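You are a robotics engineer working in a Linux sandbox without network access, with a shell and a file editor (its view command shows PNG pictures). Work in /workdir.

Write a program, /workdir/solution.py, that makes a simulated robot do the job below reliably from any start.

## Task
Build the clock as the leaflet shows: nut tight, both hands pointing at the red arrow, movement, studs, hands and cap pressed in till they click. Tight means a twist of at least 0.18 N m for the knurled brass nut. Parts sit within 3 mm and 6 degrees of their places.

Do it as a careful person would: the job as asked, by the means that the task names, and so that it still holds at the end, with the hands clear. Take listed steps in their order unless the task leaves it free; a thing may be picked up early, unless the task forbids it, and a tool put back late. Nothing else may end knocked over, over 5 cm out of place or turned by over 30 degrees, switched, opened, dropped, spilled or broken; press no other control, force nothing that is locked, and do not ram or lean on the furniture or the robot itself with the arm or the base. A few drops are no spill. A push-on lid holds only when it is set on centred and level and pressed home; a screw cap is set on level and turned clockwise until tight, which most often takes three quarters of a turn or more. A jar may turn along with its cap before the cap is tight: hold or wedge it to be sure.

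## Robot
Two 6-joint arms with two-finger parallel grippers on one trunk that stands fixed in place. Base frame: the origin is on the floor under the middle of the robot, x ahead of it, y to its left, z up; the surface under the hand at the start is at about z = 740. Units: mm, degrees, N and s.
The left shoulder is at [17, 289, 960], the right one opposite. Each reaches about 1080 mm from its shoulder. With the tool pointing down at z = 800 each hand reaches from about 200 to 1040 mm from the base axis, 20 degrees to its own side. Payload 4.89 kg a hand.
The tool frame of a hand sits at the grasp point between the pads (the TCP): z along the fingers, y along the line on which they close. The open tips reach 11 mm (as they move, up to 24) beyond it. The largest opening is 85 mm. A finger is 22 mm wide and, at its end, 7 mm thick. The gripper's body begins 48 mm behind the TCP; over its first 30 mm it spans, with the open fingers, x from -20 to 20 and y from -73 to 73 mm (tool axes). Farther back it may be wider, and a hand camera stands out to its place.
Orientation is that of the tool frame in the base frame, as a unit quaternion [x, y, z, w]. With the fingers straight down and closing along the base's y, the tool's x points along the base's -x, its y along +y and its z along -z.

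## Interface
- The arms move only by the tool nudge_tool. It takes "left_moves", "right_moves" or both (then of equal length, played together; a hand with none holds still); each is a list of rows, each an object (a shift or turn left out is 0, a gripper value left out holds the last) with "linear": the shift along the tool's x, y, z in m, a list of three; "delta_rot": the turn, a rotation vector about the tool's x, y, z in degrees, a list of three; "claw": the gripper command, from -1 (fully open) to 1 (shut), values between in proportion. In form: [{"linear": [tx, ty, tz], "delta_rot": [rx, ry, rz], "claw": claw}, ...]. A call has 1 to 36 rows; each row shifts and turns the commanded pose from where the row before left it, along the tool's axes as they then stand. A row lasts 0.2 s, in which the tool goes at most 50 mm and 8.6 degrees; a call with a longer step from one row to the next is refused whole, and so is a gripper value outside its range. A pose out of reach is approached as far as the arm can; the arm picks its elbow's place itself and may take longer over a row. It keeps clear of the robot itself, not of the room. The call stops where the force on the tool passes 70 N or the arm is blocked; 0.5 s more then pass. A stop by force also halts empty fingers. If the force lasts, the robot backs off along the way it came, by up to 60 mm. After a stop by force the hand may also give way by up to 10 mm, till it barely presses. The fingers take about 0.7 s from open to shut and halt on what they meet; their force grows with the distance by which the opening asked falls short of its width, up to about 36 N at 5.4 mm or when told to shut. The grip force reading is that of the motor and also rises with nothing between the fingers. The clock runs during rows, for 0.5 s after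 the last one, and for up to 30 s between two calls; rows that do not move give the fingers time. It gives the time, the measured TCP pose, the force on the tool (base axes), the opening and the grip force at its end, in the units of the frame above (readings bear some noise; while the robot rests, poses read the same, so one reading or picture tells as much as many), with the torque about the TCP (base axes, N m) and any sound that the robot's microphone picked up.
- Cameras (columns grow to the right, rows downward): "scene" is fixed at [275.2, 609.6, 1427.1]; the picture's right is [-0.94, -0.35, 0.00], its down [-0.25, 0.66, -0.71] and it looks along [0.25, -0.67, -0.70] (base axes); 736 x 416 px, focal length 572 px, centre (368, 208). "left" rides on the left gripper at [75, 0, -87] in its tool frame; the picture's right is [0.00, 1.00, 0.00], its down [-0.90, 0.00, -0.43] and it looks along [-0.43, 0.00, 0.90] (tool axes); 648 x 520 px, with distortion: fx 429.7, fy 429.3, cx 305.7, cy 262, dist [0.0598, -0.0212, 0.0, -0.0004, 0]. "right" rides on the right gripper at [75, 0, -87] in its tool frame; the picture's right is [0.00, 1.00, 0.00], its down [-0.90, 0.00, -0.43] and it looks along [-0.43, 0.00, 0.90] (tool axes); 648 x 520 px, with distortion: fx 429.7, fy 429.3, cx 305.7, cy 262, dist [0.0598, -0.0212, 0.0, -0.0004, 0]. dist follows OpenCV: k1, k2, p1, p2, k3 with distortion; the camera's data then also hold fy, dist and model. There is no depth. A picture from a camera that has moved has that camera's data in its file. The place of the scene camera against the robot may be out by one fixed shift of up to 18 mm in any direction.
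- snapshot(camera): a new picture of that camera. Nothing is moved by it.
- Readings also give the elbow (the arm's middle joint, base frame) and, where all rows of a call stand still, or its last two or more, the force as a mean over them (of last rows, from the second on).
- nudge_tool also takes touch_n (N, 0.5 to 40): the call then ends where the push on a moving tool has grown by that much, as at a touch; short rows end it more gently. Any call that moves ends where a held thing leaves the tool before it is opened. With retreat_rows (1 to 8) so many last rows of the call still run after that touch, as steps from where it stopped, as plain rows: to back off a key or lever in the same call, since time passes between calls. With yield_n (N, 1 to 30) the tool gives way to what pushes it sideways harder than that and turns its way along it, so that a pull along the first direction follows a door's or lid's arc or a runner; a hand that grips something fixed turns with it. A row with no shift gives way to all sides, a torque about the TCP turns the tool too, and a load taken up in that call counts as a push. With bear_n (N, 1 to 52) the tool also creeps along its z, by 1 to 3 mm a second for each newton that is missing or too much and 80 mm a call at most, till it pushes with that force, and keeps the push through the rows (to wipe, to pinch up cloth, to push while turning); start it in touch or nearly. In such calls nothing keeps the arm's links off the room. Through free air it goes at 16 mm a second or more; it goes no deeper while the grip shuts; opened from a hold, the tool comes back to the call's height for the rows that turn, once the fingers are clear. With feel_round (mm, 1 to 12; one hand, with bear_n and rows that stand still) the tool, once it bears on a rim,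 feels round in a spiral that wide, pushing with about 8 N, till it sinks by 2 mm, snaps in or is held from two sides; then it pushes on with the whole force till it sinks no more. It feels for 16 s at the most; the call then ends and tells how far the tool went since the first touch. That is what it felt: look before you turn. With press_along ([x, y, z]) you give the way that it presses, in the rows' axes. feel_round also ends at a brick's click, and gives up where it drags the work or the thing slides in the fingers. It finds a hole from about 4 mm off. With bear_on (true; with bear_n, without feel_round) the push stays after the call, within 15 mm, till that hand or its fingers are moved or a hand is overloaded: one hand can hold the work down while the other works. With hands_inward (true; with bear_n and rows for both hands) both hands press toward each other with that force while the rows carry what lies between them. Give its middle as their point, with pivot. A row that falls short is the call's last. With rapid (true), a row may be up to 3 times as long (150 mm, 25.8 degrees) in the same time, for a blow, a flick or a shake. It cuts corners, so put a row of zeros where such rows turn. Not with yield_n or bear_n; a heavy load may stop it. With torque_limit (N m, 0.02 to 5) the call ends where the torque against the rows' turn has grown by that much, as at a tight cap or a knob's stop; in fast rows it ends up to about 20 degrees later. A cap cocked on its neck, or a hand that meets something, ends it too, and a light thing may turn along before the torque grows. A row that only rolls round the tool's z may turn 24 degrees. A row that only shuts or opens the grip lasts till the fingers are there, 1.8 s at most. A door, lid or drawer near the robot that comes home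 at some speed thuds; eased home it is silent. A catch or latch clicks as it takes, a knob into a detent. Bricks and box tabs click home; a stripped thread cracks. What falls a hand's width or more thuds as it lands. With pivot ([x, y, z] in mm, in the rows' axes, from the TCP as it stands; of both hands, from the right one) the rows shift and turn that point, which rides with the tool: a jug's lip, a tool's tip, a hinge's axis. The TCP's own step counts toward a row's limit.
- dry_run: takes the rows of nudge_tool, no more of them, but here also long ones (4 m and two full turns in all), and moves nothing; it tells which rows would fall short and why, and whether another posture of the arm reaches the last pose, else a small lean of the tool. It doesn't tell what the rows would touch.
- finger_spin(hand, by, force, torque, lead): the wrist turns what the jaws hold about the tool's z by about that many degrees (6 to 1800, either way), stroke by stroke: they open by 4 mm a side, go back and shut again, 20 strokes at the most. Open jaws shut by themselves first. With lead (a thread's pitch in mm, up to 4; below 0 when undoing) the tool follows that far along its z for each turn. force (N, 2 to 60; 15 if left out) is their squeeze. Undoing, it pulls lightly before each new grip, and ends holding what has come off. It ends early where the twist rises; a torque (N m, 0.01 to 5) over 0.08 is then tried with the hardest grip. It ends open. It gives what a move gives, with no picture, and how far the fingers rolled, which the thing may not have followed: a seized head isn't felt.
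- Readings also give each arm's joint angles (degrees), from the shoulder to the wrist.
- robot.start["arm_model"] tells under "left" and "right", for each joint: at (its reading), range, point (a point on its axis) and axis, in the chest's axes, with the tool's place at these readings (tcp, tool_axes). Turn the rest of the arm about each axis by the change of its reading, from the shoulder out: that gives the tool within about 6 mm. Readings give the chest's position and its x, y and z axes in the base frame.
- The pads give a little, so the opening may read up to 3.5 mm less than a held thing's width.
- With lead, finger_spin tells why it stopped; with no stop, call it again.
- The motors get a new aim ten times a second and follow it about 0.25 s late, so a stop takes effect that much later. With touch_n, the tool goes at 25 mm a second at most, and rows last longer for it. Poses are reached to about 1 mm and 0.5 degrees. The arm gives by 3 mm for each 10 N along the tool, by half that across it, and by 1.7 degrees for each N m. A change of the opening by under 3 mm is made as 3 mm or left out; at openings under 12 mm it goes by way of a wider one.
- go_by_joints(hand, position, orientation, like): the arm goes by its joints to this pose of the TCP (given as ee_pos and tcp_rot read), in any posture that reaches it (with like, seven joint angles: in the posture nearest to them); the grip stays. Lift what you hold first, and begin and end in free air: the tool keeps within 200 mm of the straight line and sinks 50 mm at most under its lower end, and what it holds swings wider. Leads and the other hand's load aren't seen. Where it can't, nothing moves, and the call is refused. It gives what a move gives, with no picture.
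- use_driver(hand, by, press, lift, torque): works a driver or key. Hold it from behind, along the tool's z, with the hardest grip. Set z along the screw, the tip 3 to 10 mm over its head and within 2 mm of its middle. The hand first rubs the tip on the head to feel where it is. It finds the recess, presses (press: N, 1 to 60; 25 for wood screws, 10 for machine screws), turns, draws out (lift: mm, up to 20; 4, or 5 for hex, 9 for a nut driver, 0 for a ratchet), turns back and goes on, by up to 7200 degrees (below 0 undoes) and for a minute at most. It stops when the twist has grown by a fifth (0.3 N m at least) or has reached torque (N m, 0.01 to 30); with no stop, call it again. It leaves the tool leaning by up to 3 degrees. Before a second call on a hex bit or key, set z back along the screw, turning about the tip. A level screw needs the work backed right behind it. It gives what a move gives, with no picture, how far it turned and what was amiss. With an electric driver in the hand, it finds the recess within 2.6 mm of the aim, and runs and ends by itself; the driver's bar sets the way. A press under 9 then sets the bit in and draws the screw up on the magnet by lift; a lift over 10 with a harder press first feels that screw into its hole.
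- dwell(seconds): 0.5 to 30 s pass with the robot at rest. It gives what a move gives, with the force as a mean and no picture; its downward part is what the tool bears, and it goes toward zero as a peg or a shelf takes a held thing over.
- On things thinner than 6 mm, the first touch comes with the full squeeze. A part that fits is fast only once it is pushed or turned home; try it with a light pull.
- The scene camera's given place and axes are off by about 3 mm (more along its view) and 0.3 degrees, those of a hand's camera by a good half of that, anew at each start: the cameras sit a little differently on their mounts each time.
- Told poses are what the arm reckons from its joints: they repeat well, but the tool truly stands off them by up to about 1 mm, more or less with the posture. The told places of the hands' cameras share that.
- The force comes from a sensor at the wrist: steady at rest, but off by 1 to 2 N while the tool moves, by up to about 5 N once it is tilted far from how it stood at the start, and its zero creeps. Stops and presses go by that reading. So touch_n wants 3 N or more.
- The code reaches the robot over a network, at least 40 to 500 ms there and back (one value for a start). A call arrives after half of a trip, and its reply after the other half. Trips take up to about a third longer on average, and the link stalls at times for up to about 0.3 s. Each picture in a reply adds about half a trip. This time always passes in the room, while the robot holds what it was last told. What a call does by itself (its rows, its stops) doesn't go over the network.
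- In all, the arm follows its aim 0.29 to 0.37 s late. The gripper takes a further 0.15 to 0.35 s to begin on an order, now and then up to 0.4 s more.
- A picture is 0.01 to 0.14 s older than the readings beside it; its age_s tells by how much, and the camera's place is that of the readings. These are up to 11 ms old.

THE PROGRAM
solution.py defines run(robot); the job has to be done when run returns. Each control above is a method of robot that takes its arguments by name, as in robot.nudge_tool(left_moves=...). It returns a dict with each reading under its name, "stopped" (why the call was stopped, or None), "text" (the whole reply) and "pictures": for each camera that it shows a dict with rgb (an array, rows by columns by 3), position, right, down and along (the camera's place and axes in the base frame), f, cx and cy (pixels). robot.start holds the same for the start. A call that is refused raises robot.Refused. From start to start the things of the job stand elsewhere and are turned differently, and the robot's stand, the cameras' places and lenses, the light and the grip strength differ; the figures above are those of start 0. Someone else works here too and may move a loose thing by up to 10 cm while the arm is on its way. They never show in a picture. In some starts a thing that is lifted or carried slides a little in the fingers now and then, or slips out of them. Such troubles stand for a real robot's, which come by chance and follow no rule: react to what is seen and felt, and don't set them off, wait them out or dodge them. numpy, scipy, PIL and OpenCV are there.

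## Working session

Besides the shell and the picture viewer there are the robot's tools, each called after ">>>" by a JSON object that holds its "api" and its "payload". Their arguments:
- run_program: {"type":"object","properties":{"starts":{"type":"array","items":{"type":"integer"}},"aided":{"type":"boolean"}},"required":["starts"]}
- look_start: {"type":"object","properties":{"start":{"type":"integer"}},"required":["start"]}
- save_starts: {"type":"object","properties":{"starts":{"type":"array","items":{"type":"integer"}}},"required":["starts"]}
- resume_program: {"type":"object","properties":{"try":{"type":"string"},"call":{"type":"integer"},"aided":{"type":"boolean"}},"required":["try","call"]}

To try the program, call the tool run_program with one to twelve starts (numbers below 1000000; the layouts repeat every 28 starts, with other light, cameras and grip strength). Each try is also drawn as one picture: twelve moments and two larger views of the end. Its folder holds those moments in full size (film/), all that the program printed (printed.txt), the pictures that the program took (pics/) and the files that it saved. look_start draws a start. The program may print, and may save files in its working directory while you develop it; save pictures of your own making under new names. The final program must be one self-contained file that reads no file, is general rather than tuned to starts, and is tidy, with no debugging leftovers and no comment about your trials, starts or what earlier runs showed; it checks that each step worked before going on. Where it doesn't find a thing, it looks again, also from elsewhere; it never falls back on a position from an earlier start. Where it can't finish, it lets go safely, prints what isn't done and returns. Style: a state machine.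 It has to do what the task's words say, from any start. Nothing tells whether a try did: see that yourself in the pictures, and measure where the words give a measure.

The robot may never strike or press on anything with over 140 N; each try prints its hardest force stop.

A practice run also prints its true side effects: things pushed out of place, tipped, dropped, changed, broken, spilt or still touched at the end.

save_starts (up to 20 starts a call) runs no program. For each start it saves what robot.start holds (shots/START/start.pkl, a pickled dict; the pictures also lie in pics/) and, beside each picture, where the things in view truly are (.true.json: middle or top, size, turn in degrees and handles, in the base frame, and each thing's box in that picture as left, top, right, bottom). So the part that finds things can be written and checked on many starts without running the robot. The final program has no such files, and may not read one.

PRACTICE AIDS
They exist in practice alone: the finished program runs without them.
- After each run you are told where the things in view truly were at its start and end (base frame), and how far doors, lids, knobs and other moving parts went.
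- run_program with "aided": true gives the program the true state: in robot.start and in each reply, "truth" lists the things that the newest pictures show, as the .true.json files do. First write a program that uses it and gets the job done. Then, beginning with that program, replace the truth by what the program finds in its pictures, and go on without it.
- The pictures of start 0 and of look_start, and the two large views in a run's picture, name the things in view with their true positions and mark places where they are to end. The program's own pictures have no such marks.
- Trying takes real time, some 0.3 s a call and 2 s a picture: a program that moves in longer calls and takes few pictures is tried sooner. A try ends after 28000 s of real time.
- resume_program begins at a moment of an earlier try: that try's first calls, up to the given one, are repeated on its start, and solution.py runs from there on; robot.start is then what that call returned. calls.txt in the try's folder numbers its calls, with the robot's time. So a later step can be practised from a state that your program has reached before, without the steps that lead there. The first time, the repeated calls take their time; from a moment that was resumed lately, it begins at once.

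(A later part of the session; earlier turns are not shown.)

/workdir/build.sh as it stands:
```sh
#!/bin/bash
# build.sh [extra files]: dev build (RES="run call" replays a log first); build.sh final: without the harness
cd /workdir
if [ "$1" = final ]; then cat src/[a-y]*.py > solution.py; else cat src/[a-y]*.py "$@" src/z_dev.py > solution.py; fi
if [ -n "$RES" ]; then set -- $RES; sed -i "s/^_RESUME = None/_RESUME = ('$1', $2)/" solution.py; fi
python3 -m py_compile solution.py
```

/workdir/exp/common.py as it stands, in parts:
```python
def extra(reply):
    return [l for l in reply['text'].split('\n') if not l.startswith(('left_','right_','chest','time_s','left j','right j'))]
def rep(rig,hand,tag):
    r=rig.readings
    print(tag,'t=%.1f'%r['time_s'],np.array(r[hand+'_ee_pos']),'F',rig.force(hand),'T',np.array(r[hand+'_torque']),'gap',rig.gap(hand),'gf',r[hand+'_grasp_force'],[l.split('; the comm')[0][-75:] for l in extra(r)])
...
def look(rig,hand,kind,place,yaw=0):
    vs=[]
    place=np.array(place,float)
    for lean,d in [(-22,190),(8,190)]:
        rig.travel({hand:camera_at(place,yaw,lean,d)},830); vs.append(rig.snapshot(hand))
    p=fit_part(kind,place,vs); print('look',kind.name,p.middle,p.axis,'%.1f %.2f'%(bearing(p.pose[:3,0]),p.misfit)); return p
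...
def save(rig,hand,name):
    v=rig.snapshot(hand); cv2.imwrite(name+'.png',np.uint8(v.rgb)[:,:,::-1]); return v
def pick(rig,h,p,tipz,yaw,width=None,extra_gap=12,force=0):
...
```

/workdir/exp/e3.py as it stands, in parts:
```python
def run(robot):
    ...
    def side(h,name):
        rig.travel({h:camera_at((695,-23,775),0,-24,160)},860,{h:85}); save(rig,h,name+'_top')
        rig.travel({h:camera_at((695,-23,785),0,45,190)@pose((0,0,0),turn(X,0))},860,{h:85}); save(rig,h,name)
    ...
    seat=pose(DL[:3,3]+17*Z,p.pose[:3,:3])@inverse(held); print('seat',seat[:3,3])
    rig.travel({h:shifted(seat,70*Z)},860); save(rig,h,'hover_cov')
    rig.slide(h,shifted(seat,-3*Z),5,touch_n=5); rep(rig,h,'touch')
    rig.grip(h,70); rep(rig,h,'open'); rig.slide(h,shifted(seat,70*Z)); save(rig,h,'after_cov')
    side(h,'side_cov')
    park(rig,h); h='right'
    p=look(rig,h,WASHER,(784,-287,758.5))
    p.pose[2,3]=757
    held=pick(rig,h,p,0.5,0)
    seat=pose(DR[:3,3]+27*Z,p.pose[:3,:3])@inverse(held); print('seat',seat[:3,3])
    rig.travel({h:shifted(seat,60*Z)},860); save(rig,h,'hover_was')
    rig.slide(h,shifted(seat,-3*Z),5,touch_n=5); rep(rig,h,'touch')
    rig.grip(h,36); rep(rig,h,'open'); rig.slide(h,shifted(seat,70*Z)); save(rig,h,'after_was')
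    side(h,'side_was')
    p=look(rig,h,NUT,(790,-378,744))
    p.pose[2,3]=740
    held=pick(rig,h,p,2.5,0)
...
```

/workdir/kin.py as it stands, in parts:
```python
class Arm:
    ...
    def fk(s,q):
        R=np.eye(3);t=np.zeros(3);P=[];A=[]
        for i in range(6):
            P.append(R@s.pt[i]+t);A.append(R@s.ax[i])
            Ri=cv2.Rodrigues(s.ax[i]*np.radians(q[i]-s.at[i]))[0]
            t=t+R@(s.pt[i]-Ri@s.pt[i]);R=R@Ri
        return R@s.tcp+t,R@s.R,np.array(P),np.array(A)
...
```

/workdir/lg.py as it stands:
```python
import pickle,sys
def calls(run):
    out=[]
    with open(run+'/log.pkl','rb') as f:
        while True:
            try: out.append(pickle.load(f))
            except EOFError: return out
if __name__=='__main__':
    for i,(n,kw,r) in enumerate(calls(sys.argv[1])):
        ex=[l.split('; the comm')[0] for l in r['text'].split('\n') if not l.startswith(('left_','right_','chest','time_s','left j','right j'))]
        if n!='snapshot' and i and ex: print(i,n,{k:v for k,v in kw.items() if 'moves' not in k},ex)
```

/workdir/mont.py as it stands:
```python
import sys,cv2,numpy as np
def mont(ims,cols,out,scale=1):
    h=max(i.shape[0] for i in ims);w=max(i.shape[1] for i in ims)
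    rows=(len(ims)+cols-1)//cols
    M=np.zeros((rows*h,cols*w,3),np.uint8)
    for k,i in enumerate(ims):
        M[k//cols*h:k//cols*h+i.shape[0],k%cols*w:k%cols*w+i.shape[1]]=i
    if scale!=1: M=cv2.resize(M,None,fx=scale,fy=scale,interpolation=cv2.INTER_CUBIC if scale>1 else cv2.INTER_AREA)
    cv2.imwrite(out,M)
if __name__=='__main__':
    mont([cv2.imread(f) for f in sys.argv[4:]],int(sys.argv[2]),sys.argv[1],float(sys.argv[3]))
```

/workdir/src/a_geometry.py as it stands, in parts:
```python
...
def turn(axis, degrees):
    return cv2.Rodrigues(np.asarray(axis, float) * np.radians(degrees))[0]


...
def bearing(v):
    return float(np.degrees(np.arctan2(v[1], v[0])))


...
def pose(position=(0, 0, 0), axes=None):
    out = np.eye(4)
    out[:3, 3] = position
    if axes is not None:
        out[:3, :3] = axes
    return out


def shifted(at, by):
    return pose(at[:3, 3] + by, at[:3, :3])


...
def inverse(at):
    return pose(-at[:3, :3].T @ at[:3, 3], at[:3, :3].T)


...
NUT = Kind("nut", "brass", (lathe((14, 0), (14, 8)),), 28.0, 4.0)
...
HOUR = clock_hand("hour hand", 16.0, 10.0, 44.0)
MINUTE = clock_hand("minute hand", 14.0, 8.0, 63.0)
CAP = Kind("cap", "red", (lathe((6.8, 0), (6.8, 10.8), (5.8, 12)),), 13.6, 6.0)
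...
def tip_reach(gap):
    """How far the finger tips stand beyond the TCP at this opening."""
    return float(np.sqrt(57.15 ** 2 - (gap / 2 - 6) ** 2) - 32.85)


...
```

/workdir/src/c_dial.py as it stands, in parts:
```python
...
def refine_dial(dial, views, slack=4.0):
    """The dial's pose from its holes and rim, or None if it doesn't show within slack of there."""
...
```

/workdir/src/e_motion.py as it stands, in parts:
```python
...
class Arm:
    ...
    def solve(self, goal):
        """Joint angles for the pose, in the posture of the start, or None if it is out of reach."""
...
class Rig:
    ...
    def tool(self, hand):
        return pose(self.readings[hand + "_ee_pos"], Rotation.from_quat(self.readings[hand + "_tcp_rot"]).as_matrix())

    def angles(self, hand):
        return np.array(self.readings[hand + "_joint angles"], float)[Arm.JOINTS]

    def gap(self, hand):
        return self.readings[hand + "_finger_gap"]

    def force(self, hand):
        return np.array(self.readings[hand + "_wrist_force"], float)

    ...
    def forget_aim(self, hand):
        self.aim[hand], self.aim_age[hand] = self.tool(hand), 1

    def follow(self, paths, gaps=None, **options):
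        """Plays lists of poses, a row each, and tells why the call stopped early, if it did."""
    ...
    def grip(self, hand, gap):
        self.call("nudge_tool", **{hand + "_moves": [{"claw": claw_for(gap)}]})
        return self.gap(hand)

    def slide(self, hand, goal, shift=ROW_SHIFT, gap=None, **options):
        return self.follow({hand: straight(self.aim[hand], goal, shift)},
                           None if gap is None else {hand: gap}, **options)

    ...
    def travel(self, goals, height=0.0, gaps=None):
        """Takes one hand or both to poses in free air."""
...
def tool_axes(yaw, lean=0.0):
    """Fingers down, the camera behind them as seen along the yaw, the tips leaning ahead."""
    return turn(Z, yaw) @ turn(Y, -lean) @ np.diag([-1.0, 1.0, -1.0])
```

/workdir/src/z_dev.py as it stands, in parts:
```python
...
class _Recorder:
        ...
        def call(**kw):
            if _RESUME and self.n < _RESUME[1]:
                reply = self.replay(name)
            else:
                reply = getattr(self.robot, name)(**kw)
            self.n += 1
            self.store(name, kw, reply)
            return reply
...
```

```bash
cd /workdir && R=$(ls -d runs/* | tail -1) && tail -n +15 $R/notes.txt | cut -c1-330; ls $R | tr '\n' ' '
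```

```text
[45] seat [695.12 -22.66 779.65]
[48] touch t=104.9 [695.3 -22.4 780.1] F [-0.2 -0.2  0.6] T [ 0.   -0.05  0.02] gap 56.8 gf 22.9 ['n row 15 (left hand): the force on the tool changed by as much as was asked']
[49] open t=106.6 [695.4 -22.4 780.1] F [ 0.1 -0.3  0.2] T [0.03 0.   0.02] gap 70.0 gf 0.1 []
[60] look washer [ 783.7  -285.86  759.98] [0. 0. 1.] 0.0 0.05
[62] down t=131.7 [ 783.9 -286.9  781.7] F [-0.7 -0.3  0.4] T [ 0.05 -0.1   0.01] gap 36.0 gf 0.1 []
[63] grip t=133.4 [ 784.2 -287.3  786.1] F [-2.7 -2.2  9.4] T [ 0.09 -0.1  -0.01] gap 0.0 gf 18.6 []
[64] lift t=135.2 [ 783.6 -286.3  831. ] F [-0.9 -0.1 -0.3] T [ 0.03 -0.11  0.  ] gap 0.0 gf 18.4 []
[65] seat [695.43 -23.37 796.26]
[68] touch t=142.4 [695.8 -23.6 823.1] F [-0.7 -0.5  1.6] T [ 0.05 -0.08  0.03] gap 0.0 gf 18.6 ['n row 9 (right hand): the force on the tool changed by as much as was asked']
[69] open t=144.3 [695.8 -23.6 823.1] F [-0.4 -0.6  0.6] T [ 0.08 -0.05  0.02] gap 36.0 gf 0.1 []
[79] look nut [ 791.8  -378.    743.33] [0. 0. 1.] 0.0 0.11
[81] down t=165.5 [ 791.7 -377.3  766.4] F [-0.7  0.3 -0.2] T [-0.03 -0.09  0.01] gap 40.4 gf 0.0 []
[82] grip t=167.4 [ 792.  -377.4  765.5] F [-0.6  0.9  0.9] T [-0.05 -0.08  0.01] gap 28.0 gf 22.4 []
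[83] lift t=169.1 [ 791.7 -377.5  816.3] F [ 0.   0.  -0.5] T [0.   0.02 0.  ] gap 28.0 gf 22.6 []
[84] seat [695.13 -21.33 795.66]
[87] touch t=177.5 [695.4 -21.6 804.6] F [-0.6 -0.2 -0.9] T [ 0.03 -0.08  0.  ] gap 28.0 gf 22.4 [' row 12 (right hand): the force on the tool changed by as much as was asked']
[89] spin t=231.6 [695.6 -21.5 803.7] F [-0.7 -0.1 -0.6] T [ 0.   -0.09  0.  ] gap 42.0 gf 0.0 ['fingers rolled: 720.0', 'strokes: 6']
[91] spin t=286.5 [695.4 -21.5 801.7] F [-0.1  0.   0.2] T [ 0.    0.   -0.01] gap 42.0 gf 0.0 ['fingers rolled: 720.0', 'strokes: 6']
[93] spin t=329.9 [694.8 -21.2 804.9] F [-0.2  0.1  0.3] T [ 0.   -0.14 -0.01] gap 6.8 gf 22.6 ['fingers rolled: 450.0', 'strokes: 4', 'stopped: the grip shut on nothing']
after_cov.png after_mov.png after_nut.png after_was.png calls.txt film film.png held_cover.png held_movement.png held_nut.png held_washer.png hover_cov.png hover_mov.png hover_nut.png hover_was.png log.pkl notes.txt on_nut.png pics printed.txt side_cov.png side_cov_top.png side_mov.png side_mov_top.png side_nut.png side_nut_top.png side_was.png side_was_top.png solution.py spin0.png spin1.png spin2.png 
```

```bash
cd /workdir && R=runs/013_start7; python3 - <<'EOF'
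import cv2,numpy as np
from mont import mont
R='runs/013_start7/'
def c(n,x=306,y=262,h=110): 
    a=cv2.imread(R+n+'.png'); return cv2.resize(a[y-h:y+h,x-h:x+h],(340,340),interpolation=cv2.INTER_CUBIC)
mont([c('side_mov'),c('side_mov_top'),c('side_cov'),c('side_was'),c('held_washer',306,262,200),c('on_nut',306,330,110),c('spin0',306,330,110),c('spin1',306,330,110),c('spin2',306,330,110),c('after_nut',306,230,110),c('side_nut'),c('side_nut_top')],4,'v/a.png')
EOF
```

```text
(no output)
```

View /workdir/v/a.png

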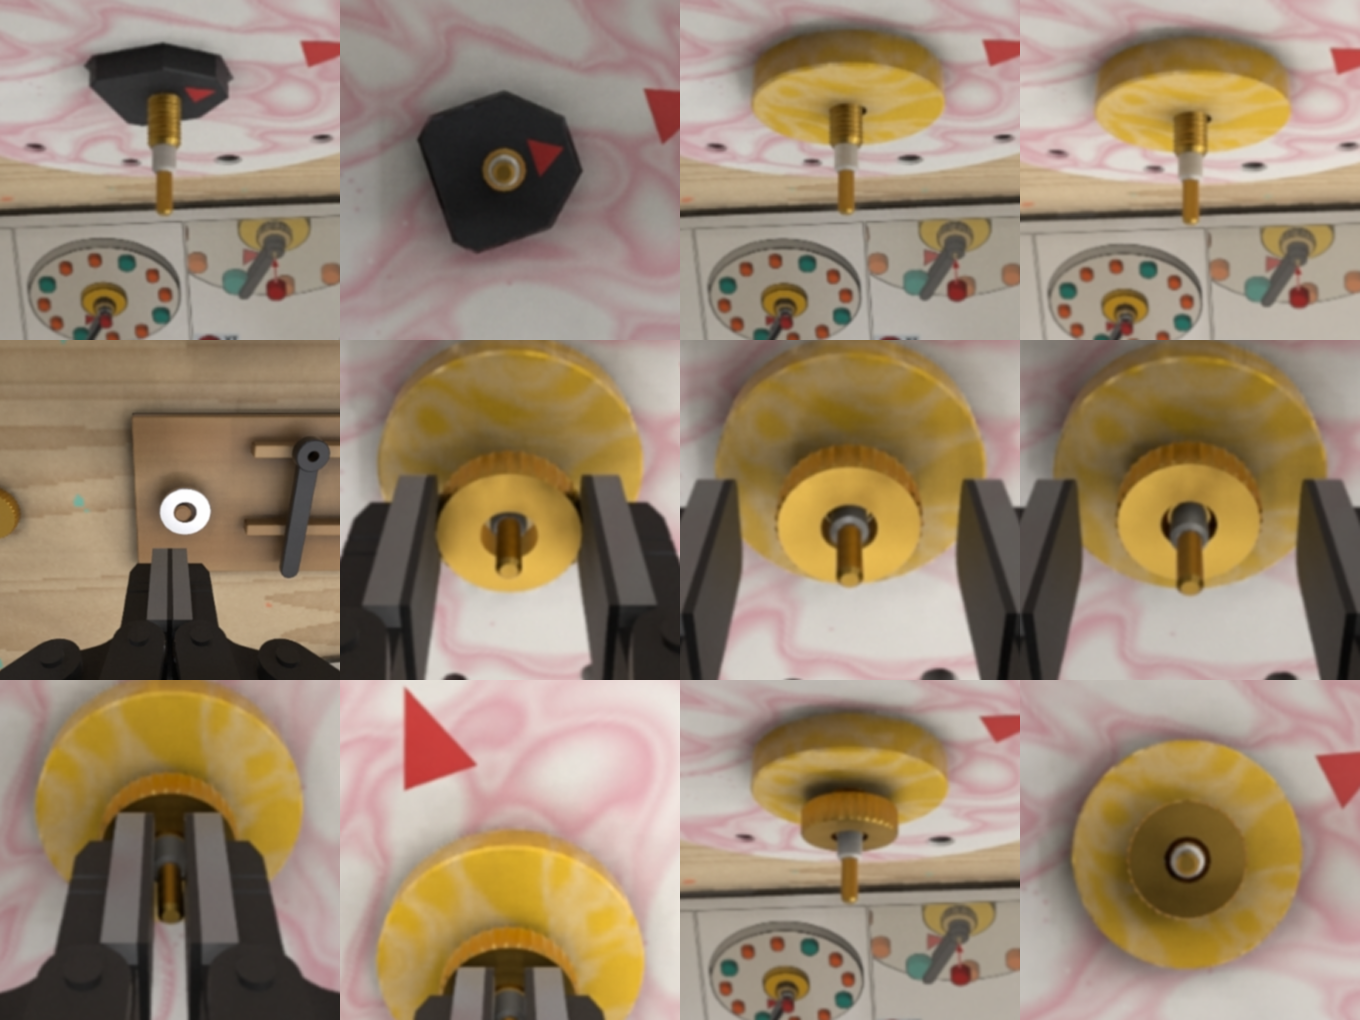

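```bash
cd /workdir && python3 - <<'EOF'
s=open('exp/e3.py').read()
i=s.index("    held=pick(rig,h,p,0.5,0)")
s=s[:i]+'''    held=pick(rig,h,p,-3,0)
    seat=pose(DR[:3,3]+30*Z,p.pose[:3,:3])@inverse(held); print('seat',seat[:3,3])
    rig.travel({h:shifted(seat,60*Z)},860); save(rig,h,'hover_was')
    rig.slide(h,shifted(seat,-3*Z),5,touch_n=5); rep(rig,h,'touch')
    rig.grip(h,36); rep(rig,h,'open'); rig.slide(h,shifted(seat,70*Z)); save(rig,h,'after_was')
    side(h,'side_was')
    p=look(rig,h,NUT,(790,-378,744))
    p.pose[2,3]=740
    held=pick(rig,h,p,1.2,0)
    c=(pose(DR[:3,3]+30*Z,p.pose[:3,:3])@inverse(held))[:3,3]; print('seat',c)
    q=rig.arms[h].solve(pose(c,tool_axes(0))); print(q, rig.arms[h].solve(pose(c,tool_axes(20))))
    y0=0
    for y in range(-180,180,5):
        qq=rig.arms[h].solve(pose(c,tool_axes(y)))
        if qq is not None and abs(qq[5])<4: y0=y
    print('y0',y0)
    seat=pose(c,tool_axes(y0+156))
    rig.travel({h:shifted(seat,60*Z)},860); save(rig,h,'hover_nut')
    rig.slide(h,shifted(seat,-3*Z),5,touch_n=4); rep(rig,h,'touch'); save(rig,h,'on_nut')
    for i in range(10):
        a=rig.aim[h]; y1=bearing(a[:3,1])
        rig.follow({h:[a]*2+[a@pose(axes=turn(Z,24*(k+1))) for k in range(13)]},bear_n=8,torque_limit=0.2); rep(rig,h,'turn'); print(rig.angles(h))
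        if rig.readings['stopped']: break
        rig.grip(h,38); rep(rig,h,'open')
        z=rig.tool(h)[2,3]
        a=pose((c[0],c[1],z),tool_axes(y0-156))
        rig.follow({h:[a]+[a@pose(axes=turn(Z,-24*(k+1))) for k in range(13)]}); rep(rig,h,'back'); save(rig,h,f'spin{i}')
        rig.grip(h,0); rep(rig,h,'grip')
    for i in range(3):
        a=rig.aim[h]
        rig.follow({h:[a]*4+[a@pose(axes=turn(Z,2*(k+1))) for k in range(20)]},bear_n=20,torque_limit=[0.2,0.3,0.3][i]); rep(rig,h,'tight'); print(rig.angles(h))
    rig.grip(h,40)
    rig.forget_aim(h); rig.slide(h,shifted(rig.aim[h],70*Z)); save(rig,h,'after_nut')
    side(h,'side_nut')
'''
open('exp/e3.py','w').write(s)
EOF
RES="013_start7 60" ./build.sh exp/common.py exp/e3.py
```

```text
(no output)
```

>>> {"api": "resume_program", "payload": {"try": "013_start7", "call": 60}}

```text
start 7: the program ran to its end; ended at 358 s after 88 calls; force stops 0; side effects: none; picture: runs/014_start7/film.png
truly, at the start (base frame, mm): marbled clock dial middle [695.0, -23.0, 748.0], turned 19.0 degrees; yellow centre cover middle [778.0, 255.0, 745.0], turned -178.0 degrees; steel washer middle [784.0, -287.0, 758.0], turned -90.0 degrees; small orange stud middle [645.0, 276.0, 748.0], turned 19.0 degrees; large teal stud middle [548.0, 133.0, 750.0], turned 2.0 degrees; small orange stud middle [596.0, 147.0, 748.0], turned -52.0 degrees; small orange stud middle [676.0, 240.0, 760.0], turned -92.0 degrees; small orange stud middle [675.0, 198.0, 760.0], turned -92.0 degrees; large teal stud middle [674.0, 156.0, 760.0], turned -92.0 degrees; small orange stud middle [588.0, -174.0, 748.0], turned 111.0 degrees; small orange stud middle [607.0, -231.0, 748.0], turned 57.0 degrees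; large teal stud middle [566.0, -321.0, 750.0], turned 27.0 degrees; large teal stud middle [683.0, -178.0, 760.0], turned -90.0 degrees; small orange stud middle [683.0, -220.0, 760.0], turned -90.0 degrees; small orange stud middle [659.0, -341.0, 750.0], turned -142.0 degrees; clock movement middle [764.0, 149.0, 766.0], turned -67.0 degrees
truly, at the end (base frame, mm): marbled clock dial middle [695.0, -22.0, 748.0], turned 19.0 degrees; yellow centre cover middle [696.0, -22.0, 762.0], turned 9.0 degrees; steel washer middle [696.0, -22.0, 769.0], turned -54.0 degrees; small orange stud middle [645.0, 276.0, 748.0], turned 19.0 degrees; large teal stud middle [548.0, 133.0, 750.0], turned 2.0 degrees; small orange stud middle [596.0, 147.0, 748.0], turned -52.0 degrees; small orange stud middle [676.0, 240.0, 760.0], turned -92.0 degrees; small orange stud middle [675.0, 198.0, 760.0], turned -92.0 degrees; large teal stud middle [674.0, 156.0, 760.0], turned -92.0 degrees; small orange stud middle [588.0, -174.0, 748.0], turned 111.0 degrees; small orange stud middle [607.0, -231.0, 748.0], turned 57.0 degrees; large teal stud middle [566.0, -321.0, 750.0], turned 27.0 degrees; large teal stud middle [683.0, -178.0, 760.0], turned -90.0 degrees; small orange stud middle [683.0, -220.0, 760.0], turned -90.0 degrees; small orange stud middle [659.0, -341.0, 750.0], turned -142.0 degrees; clock movement middle [695.0, -22.0, 773.0], turned 19.0 degrees
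real time 274 s, cpu 7 s
```

```bash
cd /workdir && R=$(ls -d runs/* | tail -1) && tail -n +18 $R/notes.txt | cut -c1-230
```

```text
[60] look washer [ 783.7  -285.86  759.98] [0. 0. 1.] 0.0 0.05
[62] down t=135.2 [ 783.7 -286.2  778.1] F [ 0.  -0.4  0.4] T [0.06 0.01 0.01] gap 35.6 gf 0.0 []
[63] grip t=136.9 [ 783.7 -286.2  778.3] F [-0.3 -0.3  0.5] T [ 0.04 -0.03  0.01] gap 24.0 gf 22.6 []
[64] lift t=138.5 [ 783.8 -286.4  828. ] F [-1.2 -0.1 -0.5] T [ 0.01 -0.17  0.01] gap 24.0 gf 22.5 []
[65] seat [694.93 -22.27 791.46]
[68] touch t=147.0 [695.1 -22.8 791.7] F [-0.7 -0.6  1.2] T [ 0.07 -0.11  0.01] gap 24.0 gf 22.5 [' row 13 (right hand): the force on the tool changed by as much as was asked']
[69] open t=148.7 [695.  -22.8 791.7] F [-1.1  0.   0.6] T [ 0.   -0.16  0.02] gap 36.0 gf 0.0 []
[79] look nut [ 791.58 -378.01  743.58] [0. 0. 1.] 0.0 0.13
[81] down t=170.3 [ 791.9 -377.9  765.1] F [-0.6 -0.1  0.1] T [ 0.01 -0.06  0.01] gap 40.4 gf 0.1 []
[82] grip t=172.3 [ 791.8 -377.9  765.1] F [-0.8  0.  -0.2] T [ 0.02 -0.11  0.  ] gap 28.0 gf 22.7 []
[83] lift t=173.9 [ 791.8 -377.6  814.6] F [-0.8 -0.3 -0.7] T [ 0.05 -0.11 -0.01] gap 0.0 gf 15.3 ['stopped in row 3 (right hand): the held thing left the tool']
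[84] seat [695.15 -21.82 795.26]
[84] [ 21.77  46.66  76.5  123.17  90.    21.79] [ 21.76  46.67  76.5  123.16  90.     1.79]
[84] y0 25
[87] touch t=184.2 [694.5 -22.  822.9] F [-0.6 -0.7  1.1] T [ 0.11 -0.04  0.01] gap 0.0 gf 12.7 ['n row 9 (right hand): the force on the tool changed by as much as was asked']
[89] turn t=189.8 [695.5 -22.5 822.9] F [-0.5 -0.4  7.6] T [-0.04 -0.17 -0.03] gap 0.0 gf 13.1 []
[89] [ 21.7  44.6  75.7 120.4  89.9 152.8]
[90] open t=192.2 [695.4 -22.5 823.1] F [-0.9  0.2  0. ] T [-0.02 -0.13 -0.01] gap 38.0 gf 0.2 []
[91] back t=196.1 [694.5 -21.4 818.7] F [-0.5  0.5 -0.5] T [-0.07 -0.06  0.01] gap 38.0 gf 0.1 []
[93] grip t=198.8 [694.2 -22.1 818.4] F [-0.2 -2.6 -1. ] T [-0.05 -0.04  0.  ] gap 4.4 gf 19.5 []
[94] turn t=203.4 [695.8 -21.3 814.6] F [ 1.5 -1.7  6.8] T [-0.05 -0.12  0.03] gap 4.4 gf 20.4 []
[94] [ 21.8  45.3  75.8 121.3  89.9 152.4]
[95] open t=205.5 [695.8 -21.3 814.6] F [-0.5 -0.5  0.3] T [ 0.06 -0.07  0.  ] gap 38.0 gf 0.1 []
[96] back t=209.5 [694.2 -21.9 810.6] F [-0.4 -0.2  0.1] T [ 0.03 -0.06 -0.01] gap 38.0 gf 0.1 []
[98] grip t=212.5 [694.2 -21.9 810.5] F [-0.3 -0.4  0. ] T [ 0.06 -0.03 -0.01] gap 4.4 gf 19.4 []
[99] turn t=217.1 [695.4 -21.8 810.5] F [3.4 0.7 7. ] T [-0.02 -0.16  0.04] gap 4.4 gf 20.0 []
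[99] [ 21.8  45.5  76.2 122.   90.  153.2]
[100] open t=219.3 [695.5 -21.8 810.5] F [-0.7  0.2  0.2] T [-0.03 -0.09  0.01] gap 38.0 gf 0.1 []
[101] back t=223.3 [693.5 -21.7 806.1] F [-0.4  0.7 -0.4] T [-0.1  -0.03 -0.01] gap 38.0 gf 0.2 []
[103] grip t=225.9 [693.6 -22.  806.2] F [-0.9 -0.1 -0.3] T [-0.16 -0.1   0.  ] gap 6.8 gf 22.4 []
[104] turn t=231.6 [695.9 -21.3 803. ] F [5.3 1.8 8.4] T [ 0.08 -0.24  0.05] gap 6.8 gf 22.6 []
[104] [ 21.7  46.2  76.  122.1  89.8 152.6]
[105] open t=234.1 [695.9 -21.2 802.9] F [-1.  -0.4  0.1] T [ 0.06 -0.14  0.  ] gap 38.0 gf 0.0 []
[106] back t=238.0 [692.2 -22.8 798.1] F [-0.5 -0.1  0.1] T [ 0.01 -0.05  0.  ] gap 38.0 gf 0.0 []
[108] grip t=240.6 [692.3 -22.5 798.1] F [-0.6  1.3  0.1] T [ 0.05 -0.08 -0.04] gap 9.2 gf 23.2 []
[109] turn t=247.8 [695.  -22.7 794.6] F [2.6 1.  9.3] T [-0.11 -0.04  0.07] gap 9.6 gf 23.1 []
[109] [ 21.8  46.7  76.4 123.   90.1 152.7]
[110] open t=250.1 [695.  -22.7 794.6] F [-0.7  0.6  0.1] T [-0.08 -0.08  0.  ] gap 38.4 gf 0.0 []
[111] back t=254.1 [692.6 -22.  790.1] F [-1.  -0.1 -0.3] T [ 0.   -0.13 -0.01] gap 38.4 gf 0.0 []
[113] grip t=256.6 [692.8 -21.5 791.3] F [-0.2  1.   2.5] T [-0.04  0.02  0.01] gap 23.6 gf 22.7 []
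[114] turn t=261.2 [693.5 -23.  791.4] F [-0.9 -3.8  7.9] T [-0.02  0.03  0.06] gap 23.6 gf 22.5 []
[114] [ 21.8  46.8  76.9 123.7  90.2 152.9]
[115] open t=263.2 [693.4 -23.1 791.4] F [-0.5  0.6 -0.2] T [-0.1  -0.06 -0.01] gap 38.0 gf 0.0 []
[116] back t=267.1 [694.5 -20.3 790.2] F [-2.7  1.1  7.9] T [-0.03 -0.1  -0.09] gap 38.4 gf 0.6 []
[118] grip t=269.9 [695.  -21.2 791.5] F [-2.2 -2.5 10.4] T [ 0.06  0.   -0.01] gap 24.0 gf 23.1 []
[119] turn t=275.6 [695.2 -21.  791.5] F [-0.7 -4.   7.6] T [ 0.07 -0.01  0.07] gap 24.0 gf 22.2 []
[119] [ 21.9  47.1  76.2 123.2  90.2 152.7]
[120] open t=278.1 [695.2 -21.  791.5] F [-0.2  0.  -0.3] T [ 0.   -0.02  0.  ] gap 37.6 gf 0.0 []
[121] back t=282.1 [694.3 -21.2 790.1] F [-1.1  0.1  5.8] T [-0.1  -0.13 -0.04] gap 38.0 gf 0.3 []
[123] grip t=284.8 [694.3 -21.4 791.3] F [-1.6 -0.3  7.8] T [-0.12 -0.15 -0.03] gap 23.6 gf 22.6 []
[124] turn t=289.4 [694.8 -21.9 791.3] F [-0.3 -1.1  8.7] T [-0.06 -0.05  0.06] gap 23.6 gf 22.9 []
[124] [ 21.8  46.9  76.7 123.7  89.9 153. ]
[125] open t=291.9 [694.6 -21.9 791.2] F [-0.8  0.4  0.6] T [-0.06 -0.09 -0.01] gap 38.0 gf 0.0 []
[126] back t=295.9 [694.4 -21.3 790. ] F [-0.3  0.1  5.6] T [-0.13 -0.06 -0.07] gap 38.0 gf 0.5 []
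[128] grip t=299.6 [694.6 -21.6 791.4] F [-0.7 -0.4  7.5] T [-0.05  0.03  0.  ] gap 23.6 gf 22.7 []
[129] turn t=304.3 [695.  -21.6 791.4] F [-1.3 -2.6  8.7] T [-0.03 -0.06  0.08] gap 23.6 gf 22.3 []
[129] [ 21.8  47.   76.4 123.4  90.1 153.2]
[130] open t=307.0 [694.7 -21.6 791.4] F [-0.3  0.2  0.4] T [-0.03 -0.04  0.  ] gap 38.0 gf 0.1 []
[131] back t=310.8 [694.5 -21.4 790.1] F [-0.5 -0.5  5.5] T [-0.03 -0.02 -0.07] gap 38.4 gf 0.2 []
[133] grip t=313.3 [694.5 -21.5 791.5] F [-1.5 -0.3  9.2] T [-0.05 -0.03  0.  ] gap 23.6 gf 23.4 []
[134] turn t=317.9 [694.7 -21.9 791.3] F [-1.9 -0.6  8.7] T [-0.01 -0.13  0.08] gap 23.6 gf 23.0 []
[134] [ 21.8  47.   76.5 123.4  90.  152.2]
[135] open t=320.6 [694.5 -21.9 791.2] F [-0.7  0.4  0.1] T [-0.05 -0.1   0.  ] gap 38.0 gf 0.1 []
[136] back t=324.6 [695.3 -21.5 790.2] F [-1.1  0.1  6. ] T [-0.05 -0.13 -0.07] gap 38.0 gf 1.0 []
[138] grip t=327.5 [695.6 -21.7 791.4] F [-1.8 -0.8  9.7] T [-0.02 -0.02  0.  ] gap 23.6 gf 22.3 []
[139] tight t=330.1 [695.7 -21.8 791.4] F [-0.4  0.5  2.8] T [ 0.01 -0.1  -0.01] gap 23.6 gf 22.9 ['stopped in row 7 (right hand): the torque grew by the amount asked']
[139] [  21.8   47.    76.5  123.5   90.  -155.5]
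[140] tight t=339.1 [695.9 -22.  791.4] F [-6.4 -3.4 21.2] T [-0.02  0.08  0.19] gap 23.6 gf 22.3 []
[140] [  21.8   47.1   76.3  123.4   90.1 -115.9]
[141] tight t=345.0 [696.  -21.9 791.4] F [-5.6 -2.5 19.2] T [-0.1   0.09  0.16] gap 23.6 gf 22.8 []
[141] [ 21.8  47.1  76.3 123.4  90.  -75.7]
```

```bash
cd /workdir && python3 - <<'EOF'
from lg import *
import numpy as np
for run,rng,h in [('runs/010_start7',range(26,33),'left'),('runs/014_start7',range(87,96),'right')]:
    C=calls(run)
    for i in rng:
        n,kw,r=C[i]
        rows=kw.get(h+'_moves',[])
        print(i,n,{k:v for k,v in kw.items() if 'moves' not in k},len(rows),np.sum([x.get('linear',[0,0,0]) for x in rows],0)*1000 if rows else '',r[h+'_ee_pos'],r[h+'_wrist_force'],r['stopped'])
print(C[89][2]['text'][-600:])
EOF
```

```text
26 nudge_tool {} 14 [  52.0452 -160.9003   28.8164] [695.5, -23.7, 802.2] [0.0, -0.3, 0.4] NoneTraceback (most recent call last):
  File "<stdin>", line 8, in <module>
KeyError: 'left_ee_pos'
```

```bash
cd /workdir && python3 - <<'EOF'
from lg import *
import numpy as np
for run,rng,h in [('runs/010_start7',range(26,33),'left'),('runs/014_start7',range(87,96),'right')]:
    C=calls(run)
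    for i in rng:
        n,kw,r=C[i]
        rows=kw.get(h+'_moves',[])
        print(i,n,{k:v for k,v in kw.items() if 'moves' not in k},len(rows),np.sum([x.get('linear',[0,0,0]) for x in rows],0)*1000 if rows else '',r.get(h+'_ee_pos'),r.get(h+'_wrist_force'),r['stopped'])
print(C[88][2].keys(),C[88][2]['text'], C[88][2]['pictures']['right'].keys())
print(C[89][2].keys())
EOF
```

```text
26 nudge_tool {} 14 [  52.0452 -160.9003   28.8164] [695.5, -23.7, 802.2] [0.0, -0.3, 0.4] None
27 snapshot {'camera': 'left'} 0  None None None
28 nudge_tool {'bear_n': 30, 'feel_round': 3} 3 [0. 0. 0.] [695.6, -22.6, 787.7] [0.3, 0.6, 3.0] stopped in row 3 (left hand): it sank and bears again, or is held from two sides; the commanded pose is now the measured one
29 nudge_tool {'bear_n': 30} 5 [0. 0. 0.] [695.7, -22.7, 787.7] [-10.0, 4.8, 29.4] None
30 nudge_tool {} 1 [0 0 0] [695.7, -22.6, 787.7] [0.3, -0.2, 0.3] None
31 nudge_tool {} 2 [-5.28000e-02 -4.22000e-01 -5.45983e+01] [696.8, -24.3, 828.2] [0.6, 0.0, -0.7] None
32 snapshot {'camera': 'left'} 0  None None None
87 nudge_tool {'touch_n': 4} 13 [ 0.4936 -0.0975 63.0721] [694.5, -22.0, 822.9] [-0.6, -0.7, 1.1] stopped in row 9 (right hand): the force on the tool changed by as much as was asked; the commanded pose now lies on the row's line, as far along as the tool got
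88 snapshot {'camera': 'right'} 0  None None None
89 nudge_tool {'bear_n': 8, 'torque_limit': 0.2} 15 [0. 0. 0.] [695.5, -22.5, 822.9] [-0.5, -0.4, 7.6] None
90 nudge_tool {} 1 [0 0 0] [695.4, -22.5, 823.1] [-0.9, 0.2, 0.0] None
91 nudge_tool {} 14 [ 0.2832 -0.7068 -0.2001] [694.5, -21.4, 818.7] [-0.5, 0.5, -0.5] None
92 snapshot {'camera': 'right'} 0  None None None
93 nudge_tool {} 1 [0 0 0] [694.2, -22.1, 818.4] [-0.2, -2.6, -1.0] None
94 nudge_tool {'bear_n': 8, 'torque_limit': 0.2} 15 [0. 0. 0.] [695.8, -21.3, 814.6] [1.5, -1.7, 6.8] None
95 nudge_tool {} 1 [0 0 0] [695.8, -21.3, 814.6] [-0.5, -0.5, 0.3] None
dict_keys(['stopped', 'text', 'taken', 'pictures']) taken dict_keys(['position', 'right', 'down', 'along', 'f', 'cx', 'cy', 'fy', 'dist', 'model', 'age_s', 'rgb'])
dict_keys(['stopped', 'text', 'time_s', 'left_ee_pos', 'left_tcp_rot', 'left_wrist_force', 'left_torque', 'left_finger_gap', 'left_grasp_force', 'left_joint angles', 'left_elbow', 'right_ee_pos', 'right_tcp_rot', 'right_wrist_force', 'right_torque', 'right_finger_gap', 'right_grasp_force', 'right_joint angles', 'right_elbow', "right joints allow a turn about the tool's z of", 'chest position', 'chest axes', 'pictures'])
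```

```bash
cd /workdir && python3 - <<'EOF'
s=open('exp/e3.py').read()
i=s.index("    held=pick(rig,h,p,1.2,0)")
s=s[:i]+'''    held=pick(rig,h,p,1.2,0)
    if rig.gap(h)<5:
        rig.grip(h,85); p=look(rig,h,NUT,(790,-378,744)); p.pose[2,3]=740; held=pick(rig,h,p,1.2,0)
        assert rig.gap(h)>5
    c=(pose(DR[:3,3]+30*Z,p.pose[:3,:3])@inverse(held))[:3,3]; print('seat',c)
    y0=25
    seat=pose(c,tool_axes(y0+156))
    rig.travel({h:shifted(seat,60*Z)},860); v=save(rig,h,'hover_nut')
    rig.slide(h,shifted(seat,-3*Z),5,touch_n=4); rep(rig,h,'touch'); save(rig,h,'on_nut')
    a=rig.aim[h]; z=a[2,3]; assert z<810
    for i in range(9):
        a=pose((c[0],c[1],z),tool_axes(y0+156))
        rig.follow({h:[a@pose((0,0,2.0),np.eye(3))]*2+[a@pose((0,0,2.0+0.1*(k+1)),turn(Z,24*(k+1))) for k in range(13)]},torque_limit=0.15); rep(rig,h,'turn'); print(rig.angles(h))
        if rig.readings['stopped']: break
        z=rig.tool(h)[2,3]
        a=pose((c[0],c[1],z),tool_axes(y0-156))
        rig.follow({h:[a]*4+[a@pose(axes=turn(Z,-24*(k+1))) for k in range(13)]},{h:38}); rep(rig,h,'back'); save(rig,h,f'spin{i}')
        rig.grip(h,0); rep(rig,h,'grip'); assert rig.gap(h)>25
    for i in range(3):
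        a=rig.aim[h]
        rig.follow({h:[a]*4+[a@pose(axes=turn(Z,1*(k+1))) for k in range(30)]},bear_n=15,torque_limit=[0.2,0.3,0.3][i]); rep(rig,h,'tight'); print(rig.angles(h))
    rig.grip(h,40)
    rig.forget_aim(h); rig.slide(h,shifted(rig.aim[h],70*Z)); save(rig,h,'after_nut')
    side(h,'side_nut')
    p=look(rig,h,HOUR,(770,-185,759))
    p=look(rig,h,MINUTE,(780,-230,759))
'''
open('exp/e3.py','w').write(s)
EOF
RES="014_start7 79" ./build.sh exp/common.py exp/e3.py
```

```text
(no output)
```

>>> {"api": "resume_program", "payload": {"try": "014_start7", "call": 79}}

```text
start 7: the program ran to its end; ended at 299 s after 52 calls; force stops 0; side effects: none; picture: runs/015_start7/film.png
truly, at the start (base frame, mm): marbled clock dial middle [695.0, -23.0, 748.0], turned 19.0 degrees; yellow centre cover middle [778.0, 255.0, 745.0], turned -178.0 degrees; steel washer middle [784.0, -287.0, 758.0], turned -90.0 degrees; small orange stud middle [645.0, 276.0, 748.0], turned 19.0 degrees; large teal stud middle [548.0, 133.0, 750.0], turned 2.0 degrees; small orange stud middle [596.0, 147.0, 748.0], turned -52.0 degrees; small orange stud middle [676.0, 240.0, 760.0], turned -92.0 degrees; small orange stud middle [675.0, 198.0, 760.0], turned -92.0 degrees; large teal stud middle [674.0, 156.0, 760.0], turned -92.0 degrees; small orange stud middle [588.0, -174.0, 748.0], turned 111.0 degrees; small orange stud middle [607.0, -231.0, 748.0], turned 57.0 degrees; large teal stud middle [566.0, -321.0, 750.0], turned 27.0 degrees; large teal stud middle [683.0, -178.0, 760.0], turned -90.0 degrees; small orange stud middle [683.0, -220.0, 760.0], turned -90.0 degrees; small orange stud middle [659.0, -341.0, 750.0], turned -142.0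 degrees; clock movement middle [764.0, 149.0, 766.0], turned -67.0 degrees
truly, at the end (base frame, mm): marbled clock dial middle [695.0, -22.0, 748.0], turned 19.0 degrees; yellow centre cover middle [694.0, -22.0, 762.0], turned 143.0 degrees; small orange stud middle [645.0, 276.0, 748.0], turned 19.0 degrees; large teal stud middle [548.0, 133.0, 750.0], turned 2.0 degrees; small orange stud middle [596.0, 147.0, 748.0], turned -52.0 degrees; small orange stud middle [676.0, 240.0, 760.0], turned -92.0 degrees; small orange stud middle [675.0, 198.0, 760.0], turned -92.0 degrees; large teal stud middle [674.0, 156.0, 760.0], turned -92.0 degrees; small orange stud middle [588.0, -174.0, 748.0], turned 111.0 degrees; small orange stud middle [607.0, -231.0, 748.0], turned 57.0 degrees; large teal stud middle [566.0, -321.0, 750.0], turned 27.0 degrees; large teal stud middle [683.0, -178.0, 760.0], turned -90.0 degrees; small orange stud middle [683.0, -220.0, 760.0], turned -90.0 degrees; knurled brass nut middle [695.0, -22.0, 774.0], turned -100.0 degrees; short hour hand middle [775.0, -185.0, 759.0], turned -90.0 degrees; long minute hand middle [785.0, -230.0, 759.0], turned -90.0 degrees
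real time 138 s, cpu 9 s
```

```bash
cd /workdir && R=$(ls -d runs/* | tail -1) && tail -n +26 $R/notes.txt | cut -c1-230
```

```text
[81] down t=175.2 [ 791.6 -377.7  764.8] F [-0.3  0.4 -0.1] T [-0.05 -0.05  0.  ] gap 40.4 gf 0.0 []
[82] grip t=177.2 [ 791.5 -377.7  764.9] F [0.  0.1 0.1] T [0.   0.01 0.01] gap 28.0 gf 22.6 []
[83] lift t=178.8 [ 791.5 -377.9  815.1] F [-0.2  0.2 -0.5] T [-0.03 -0.03  0.  ] gap 28.0 gf 22.5 []
[84] seat [694.85 -21.62 795.06]
[87] touch t=189.7 [694.6 -21.6 804.2] F [-0.5 -0.2  1.2] T [ 0.02 -0.1   0.  ] gap 27.6 gf 22.3 [' row 13 (right hand): the force on the tool changed by as much as was asked']
[89] turn t=194.6 [694.8 -22.  802.5] F [-2.3 -1.1  4.4] T [-0.01 -0.06  0.04] gap 27.6 gf 22.9 []
[89] [ 21.8  46.2  76.  122.   89.9 152.9]
[90] back t=199.6 [694.6 -21.9 801.6] F [-0.4  0.7 -0.5] T [-0.11 -0.05  0.  ] gap 38.0 gf 0.1 []
[92] grip t=202.3 [694.6 -21.8 801.7] F [-0.5  1.  -0.1] T [-0.09 -0.07 -0.02] gap 27.6 gf 22.4 []
[93] turn t=206.9 [694.7 -22.  800.4] F [-2.1 -1.3  5. ] T [ 0.05 -0.15  0.02] gap 27.6 gf 22.6 []
[93] [ 21.8  46.3  76.3 122.6  90.  152.6]
[94] back t=211.8 [694.3 -21.  799.3] F [0.3 0.  0.3] T [ 0.01  0.03 -0.01] gap 38.0 gf 0.1 []
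[96] grip t=214.6 [694.5 -21.8 799.4] F [ 0.1 -1.7  0. ] T [-0.02  0.02 -0.01] gap 28.0 gf 23.2 []
[97] turn t=219.1 [694.8 -21.9 798. ] F [-1.7 -0.8  4.6] T [-0.1  -0.09  0.02] gap 28.0 gf 23.0 []
[97] [ 21.8  46.5  76.4 122.8  90.  152.9]
[98] back t=224.1 [694.6 -21.8 797.1] F [-0.9 -0.2  0.7] T [ 0.03 -0.13 -0.01] gap 37.6 gf 0.1 []
[100] grip t=226.5 [694.5 -21.9 797.1] F [-0.6 -0.5  0.5] T [ 0.07 -0.08  0.  ] gap 27.6 gf 22.7 []
[101] turn t=230.8 [694.5 -22.  795.9] F [-1.3 -0.7  4.5] T [-0.01  0.06  0.03] gap 27.6 gf 22.9 []
[101] [ 21.8  46.6  76.5 123.1  89.9 152.7]
[102] back t=235.5 [695.5 -21.6 795.1] F [-0.9  0.1  0. ] T [-0.01 -0.12 -0.01] gap 38.0 gf 0.0 []
[104] grip t=238.0 [695.5 -21.6 795.2] F [-0.8  0.   0.1] T [ 0.04 -0.1  -0.01] gap 27.6 gf 22.6 []
[105] turn t=242.1 [695.1 -21.4 793.7] F [-1.  -0.7  4.5] T [ 0.   -0.03  0.02] gap 27.6 gf 22.8 []
[105] [ 21.8  46.8  76.6 123.6  90.  152.8]
[106] back t=246.6 [695.2 -21.1 792.8] F [-0.8 -0.9 -0.7] T [ 0.13 -0.11 -0.01] gap 37.6 gf 0.0 []
[108] grip t=249.0 [695.3 -21.5 792.9] F [-0.7 -2.1  0.1] T [-0.01 -0.11  0.  ] gap 28.0 gf 22.6 []
[109] turn t=253.1 [695.2 -21.1 791.4] F [-0.5 -1.2  4.3] T [-0.06 -0.01  0.01] gap 28.0 gf 23.0 []
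[109] [ 21.9  47.   76.4 123.5  90.2 152.7]
[110] back t=258.0 [695.  -21.5 790.4] F [-0.9  0.6 -0.1] T [-0.08 -0.11 -0.01] gap 38.4 gf 0.1 []
[112] grip t=260.4 [695.1 -21.6 791.2] F [-0.6 -0.4  2. ] T [ 0.01 -0.16 -0.01] gap 27.6 gf 22.8 []
[113] turn t=265.0 [694.9 -21.6 791.1] F [-0.3 -0.5  1.1] T [ 0.01 -0.11 -0.18] gap 28.0 gf 23.5 ['stopped in row 15 (right hand): the torque grew by the amount asked']
[113] [ 21.8  47.   76.6 123.5  90.  139.4]
[114] tight t=267.4 [694.9 -21.6 791.1] F [-0.2 -0.3  0.9] T [ 0.03 -0.11 -0.1 ] gap 28.0 gf 22.6 ['stopped in row 7 (right hand): the torque grew by the amount asked']
[114] [ 21.8  47.   76.6 123.6  90.  139.4]
[115] tight t=269.8 [694.9 -21.5 791.1] F [-0.8  0.2  2.4] T [-0.06 -0.05 -0.23] gap 28.0 gf 22.5 ['stopped in row 7 (right hand): the torque grew by the amount asked']
[115] [ 21.8  47.   76.5 123.5  90.  140.1]
[116] tight t=272.1 [695.  -21.5 791.1] F [-0.5  0.2  1.8] T [-0.03 -0.04 -0.25] gap 28.0 gf 22.9 ['stopped in row 8 (right hand): the torque grew by the amount asked']
[116] [ 21.8  47.   76.5 123.5  90.  140.8]
[127] look hour hand [ 756.08 -184.01  760.68] [0. 0. 1.] -0.1 0.08
[131] look minute hand [ 756.32 -229.06  760.96] [0. 0. 1.] -0.1 0.10
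```

```bash
cd /workdir && python3 - <<'EOF'
s=open('exp/e3.py').read()
s=s.replace("    for i in range(9):\n","    for i in range(6):\n").replace("        z=rig.tool(h)[2,3]\n","        z=rig.tool(h)[2,3] if i<5 else 796.5\n")
i=s.index("    for i in range(3):\n        a=rig.aim[h]\n")
s=s[:i]+'''    a=rig.aim[h]
    rig.follow({h:[a@pose((0,0,2.0),np.eye(3))]*2+[a@pose((0,0,2.0+0.03*(k+1)),turn(Z,9*(k+1))) for k in range(34)]},torque_limit=0.08); rep(rig,h,'turn'); print(rig.angles(h))
    rig.slide(h,shifted(rig.aim[h],-4*Z))
    for i in range(14):
        a=rig.aim[h]@pose(axes=turn(Z,3))
        rig.call('nudge_tool',right_moves=[{'delta_rot':[0,0,3]},{},{}]); print('q6',rig.angles(h)[5],'T',rig.readings['right_torque'][2],'F',rig.force(h)[2],extra(rig.readings)[:2])
        if rig.readings['right_torque'][2]>0.33: break
    rig.grip(h,40)
    rig.forget_aim(h); rig.slide(h,shifted(rig.aim[h],70*Z)); v=save(rig,h,'after_nut')
    for kind,place,zz in [(HOUR,(770,-185,759),40),(MINUTE,(780,-230,759),47),(CAP,(693,-394,746),54)]:
        p=look(rig,h,kind,place)
        if kind is CAP:
            p.pose[2,3]=740; held=pick(rig,h,p,2,0)
        else:
            yaw=bearing(p.pose[:3,0])
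            g=pose(p.pose[:3,3]*(1,1,0)+Z*(756+tip_reach(kind.width+10)),tool_axes(yaw))
            rig.travel({h:shifted(g,15*Z)},850,{h:kind.width+10}); rig.slide(h,shifted(g,-4*Z),1.5,touch_n=3); rep(rig,h,'down')
            rig.slide(h,shifted(rig.tool(h),1*Z)); rig.grip(h,0); rep(rig,h,'grip')
            held=inverse(rig.tool(h))@pose(p.pose[:3,3]*(1,1,0)+756*Z,p.pose[:3,:3])
            rig.slide(h,shifted(g,50*Z),20); rep(rig,h,'lift'); save(rig,h,'held_'+kind.name[:3])
        assert rig.gap(h)>5
        seat=pose(DR[:3,3]+zz*Z,DR[:3,:3] if kind is not CAP else p.pose[:3,:3])@inverse(held)
        rig.travel({h:shifted(seat,50*Z)},860); v=save(rig,h,'hover_'+kind.name[:3]); DR=refine_dial(DR,[v]); print(DR[:3,3])
        seat=pose(DR[:3,3]+zz*Z,DR[:3,:3] if kind is not CAP else p.pose[:3,:3])@inverse(held); print('seat',seat[:3,3])
        rig.slide(h,shifted(seat,23*Z),15); v=save(rig,h,'near_'+kind.name[:3])
        rig.slide(h,shifted(seat,-3*Z),2,touch_n=4); rep(rig,h,'touch')
        rig.follow({h:[rig.aim[h]]*3},bear_n=25,feel_round=2); rep(rig,h,'feel'); save(rig,h,'on_'+kind.name[:3])
        rig.grip(h,kind.width+12); rig.slide(h,shifted(seat,60*Z))
        side(h,'side_'+kind.name[:3])
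'''
open('exp/e3.py','w').write(s)
EOF
RES="015_start7 109" ./build.sh exp/common.py exp/e3.py
```

```text
(no output)
```

>>> {"api": "resume_program", "payload": {"try": "015_start7", "call": 109}}

```text
start 7: the program ran to its end; ended at 326 s after 33 calls; force stops 0; side effects: none; picture: runs/016_start7/film.png
truly, at the start (base frame, mm): marbled clock dial middle [695.0, -23.0, 748.0], turned 19.0 degrees; yellow centre cover middle [778.0, 255.0, 745.0], turned -178.0 degrees; steel washer middle [784.0, -287.0, 758.0], turned -90.0 degrees; small orange stud middle [645.0, 276.0, 748.0], turned 19.0 degrees; large teal stud middle [548.0, 133.0, 750.0], turned 2.0 degrees; small orange stud middle [596.0, 147.0, 748.0], turned -52.0 degrees; small orange stud middle [676.0, 240.0, 760.0], turned -92.0 degrees; small orange stud middle [675.0, 198.0, 760.0], turned -92.0 degrees; large teal stud middle [674.0, 156.0, 760.0], turned -92.0 degrees; small orange stud middle [588.0, -174.0, 748.0], turned 111.0 degrees; small orange stud middle [607.0, -231.0, 748.0], turned 57.0 degrees; large teal stud middle [566.0, -321.0, 750.0], turned 27.0 degrees; large teal stud middle [683.0, -178.0, 760.0], turned -90.0 degrees; small orange stud middle [683.0, -220.0, 760.0], turned -90.0 degrees; small orange stud middle [659.0, -341.0, 750.0], turned -142.0 degrees; clock movement middle [764.0, 149.0, 766.0], turned -67.0 degrees
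truly, at the end (base frame, mm): marbled clock dial middle [695.0, -22.0, 748.0], turned 19.0 degrees; yellow centre cover middle [695.0, -21.0, 762.0], turned -179.0 degrees; steel washer middle [695.0, -22.0, 769.0], turned -93.0 degrees; small orange stud middle [645.0, 276.0, 748.0], turned 19.0 degrees; large teal stud middle [548.0, 133.0, 750.0], turned 2.0 degrees; small orange stud middle [596.0, 147.0, 748.0], turned -52.0 degrees; small orange stud middle [676.0, 240.0, 760.0], turned -92.0 degrees; small orange stud middle [675.0, 198.0, 760.0], turned -92.0 degrees; large teal stud middle [674.0, 156.0, 760.0], turned -92.0 degrees; small orange stud middle [588.0, -174.0, 748.0], turned 111.0 degrees; small orange stud middle [607.0, -231.0, 748.0], turned 57.0 degrees; large teal stud middle [566.0, -321.0, 750.0], turned 27.0 degrees; large teal stud middle [683.0, -178.0, 760.0], turned -90.0 degrees; small orange stud middle [683.0, -220.0, 760.0], turned -90.0 degrees; small orange stud middle [659.0, -341.0, 750.0], turned -142.0 degrees; clock movement middle [695.0, -22.0, 773.0], turned 19.0 degrees
CRASH vel
    raise Trouble(f"a move was stopped: {stopped}")
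<run_path>.Trouble: a move was stopped: stopped in row 5 (right hand): the held thing left the tool; the commanded pose is now the measured one

real time 84 s, cpu 8 s
```

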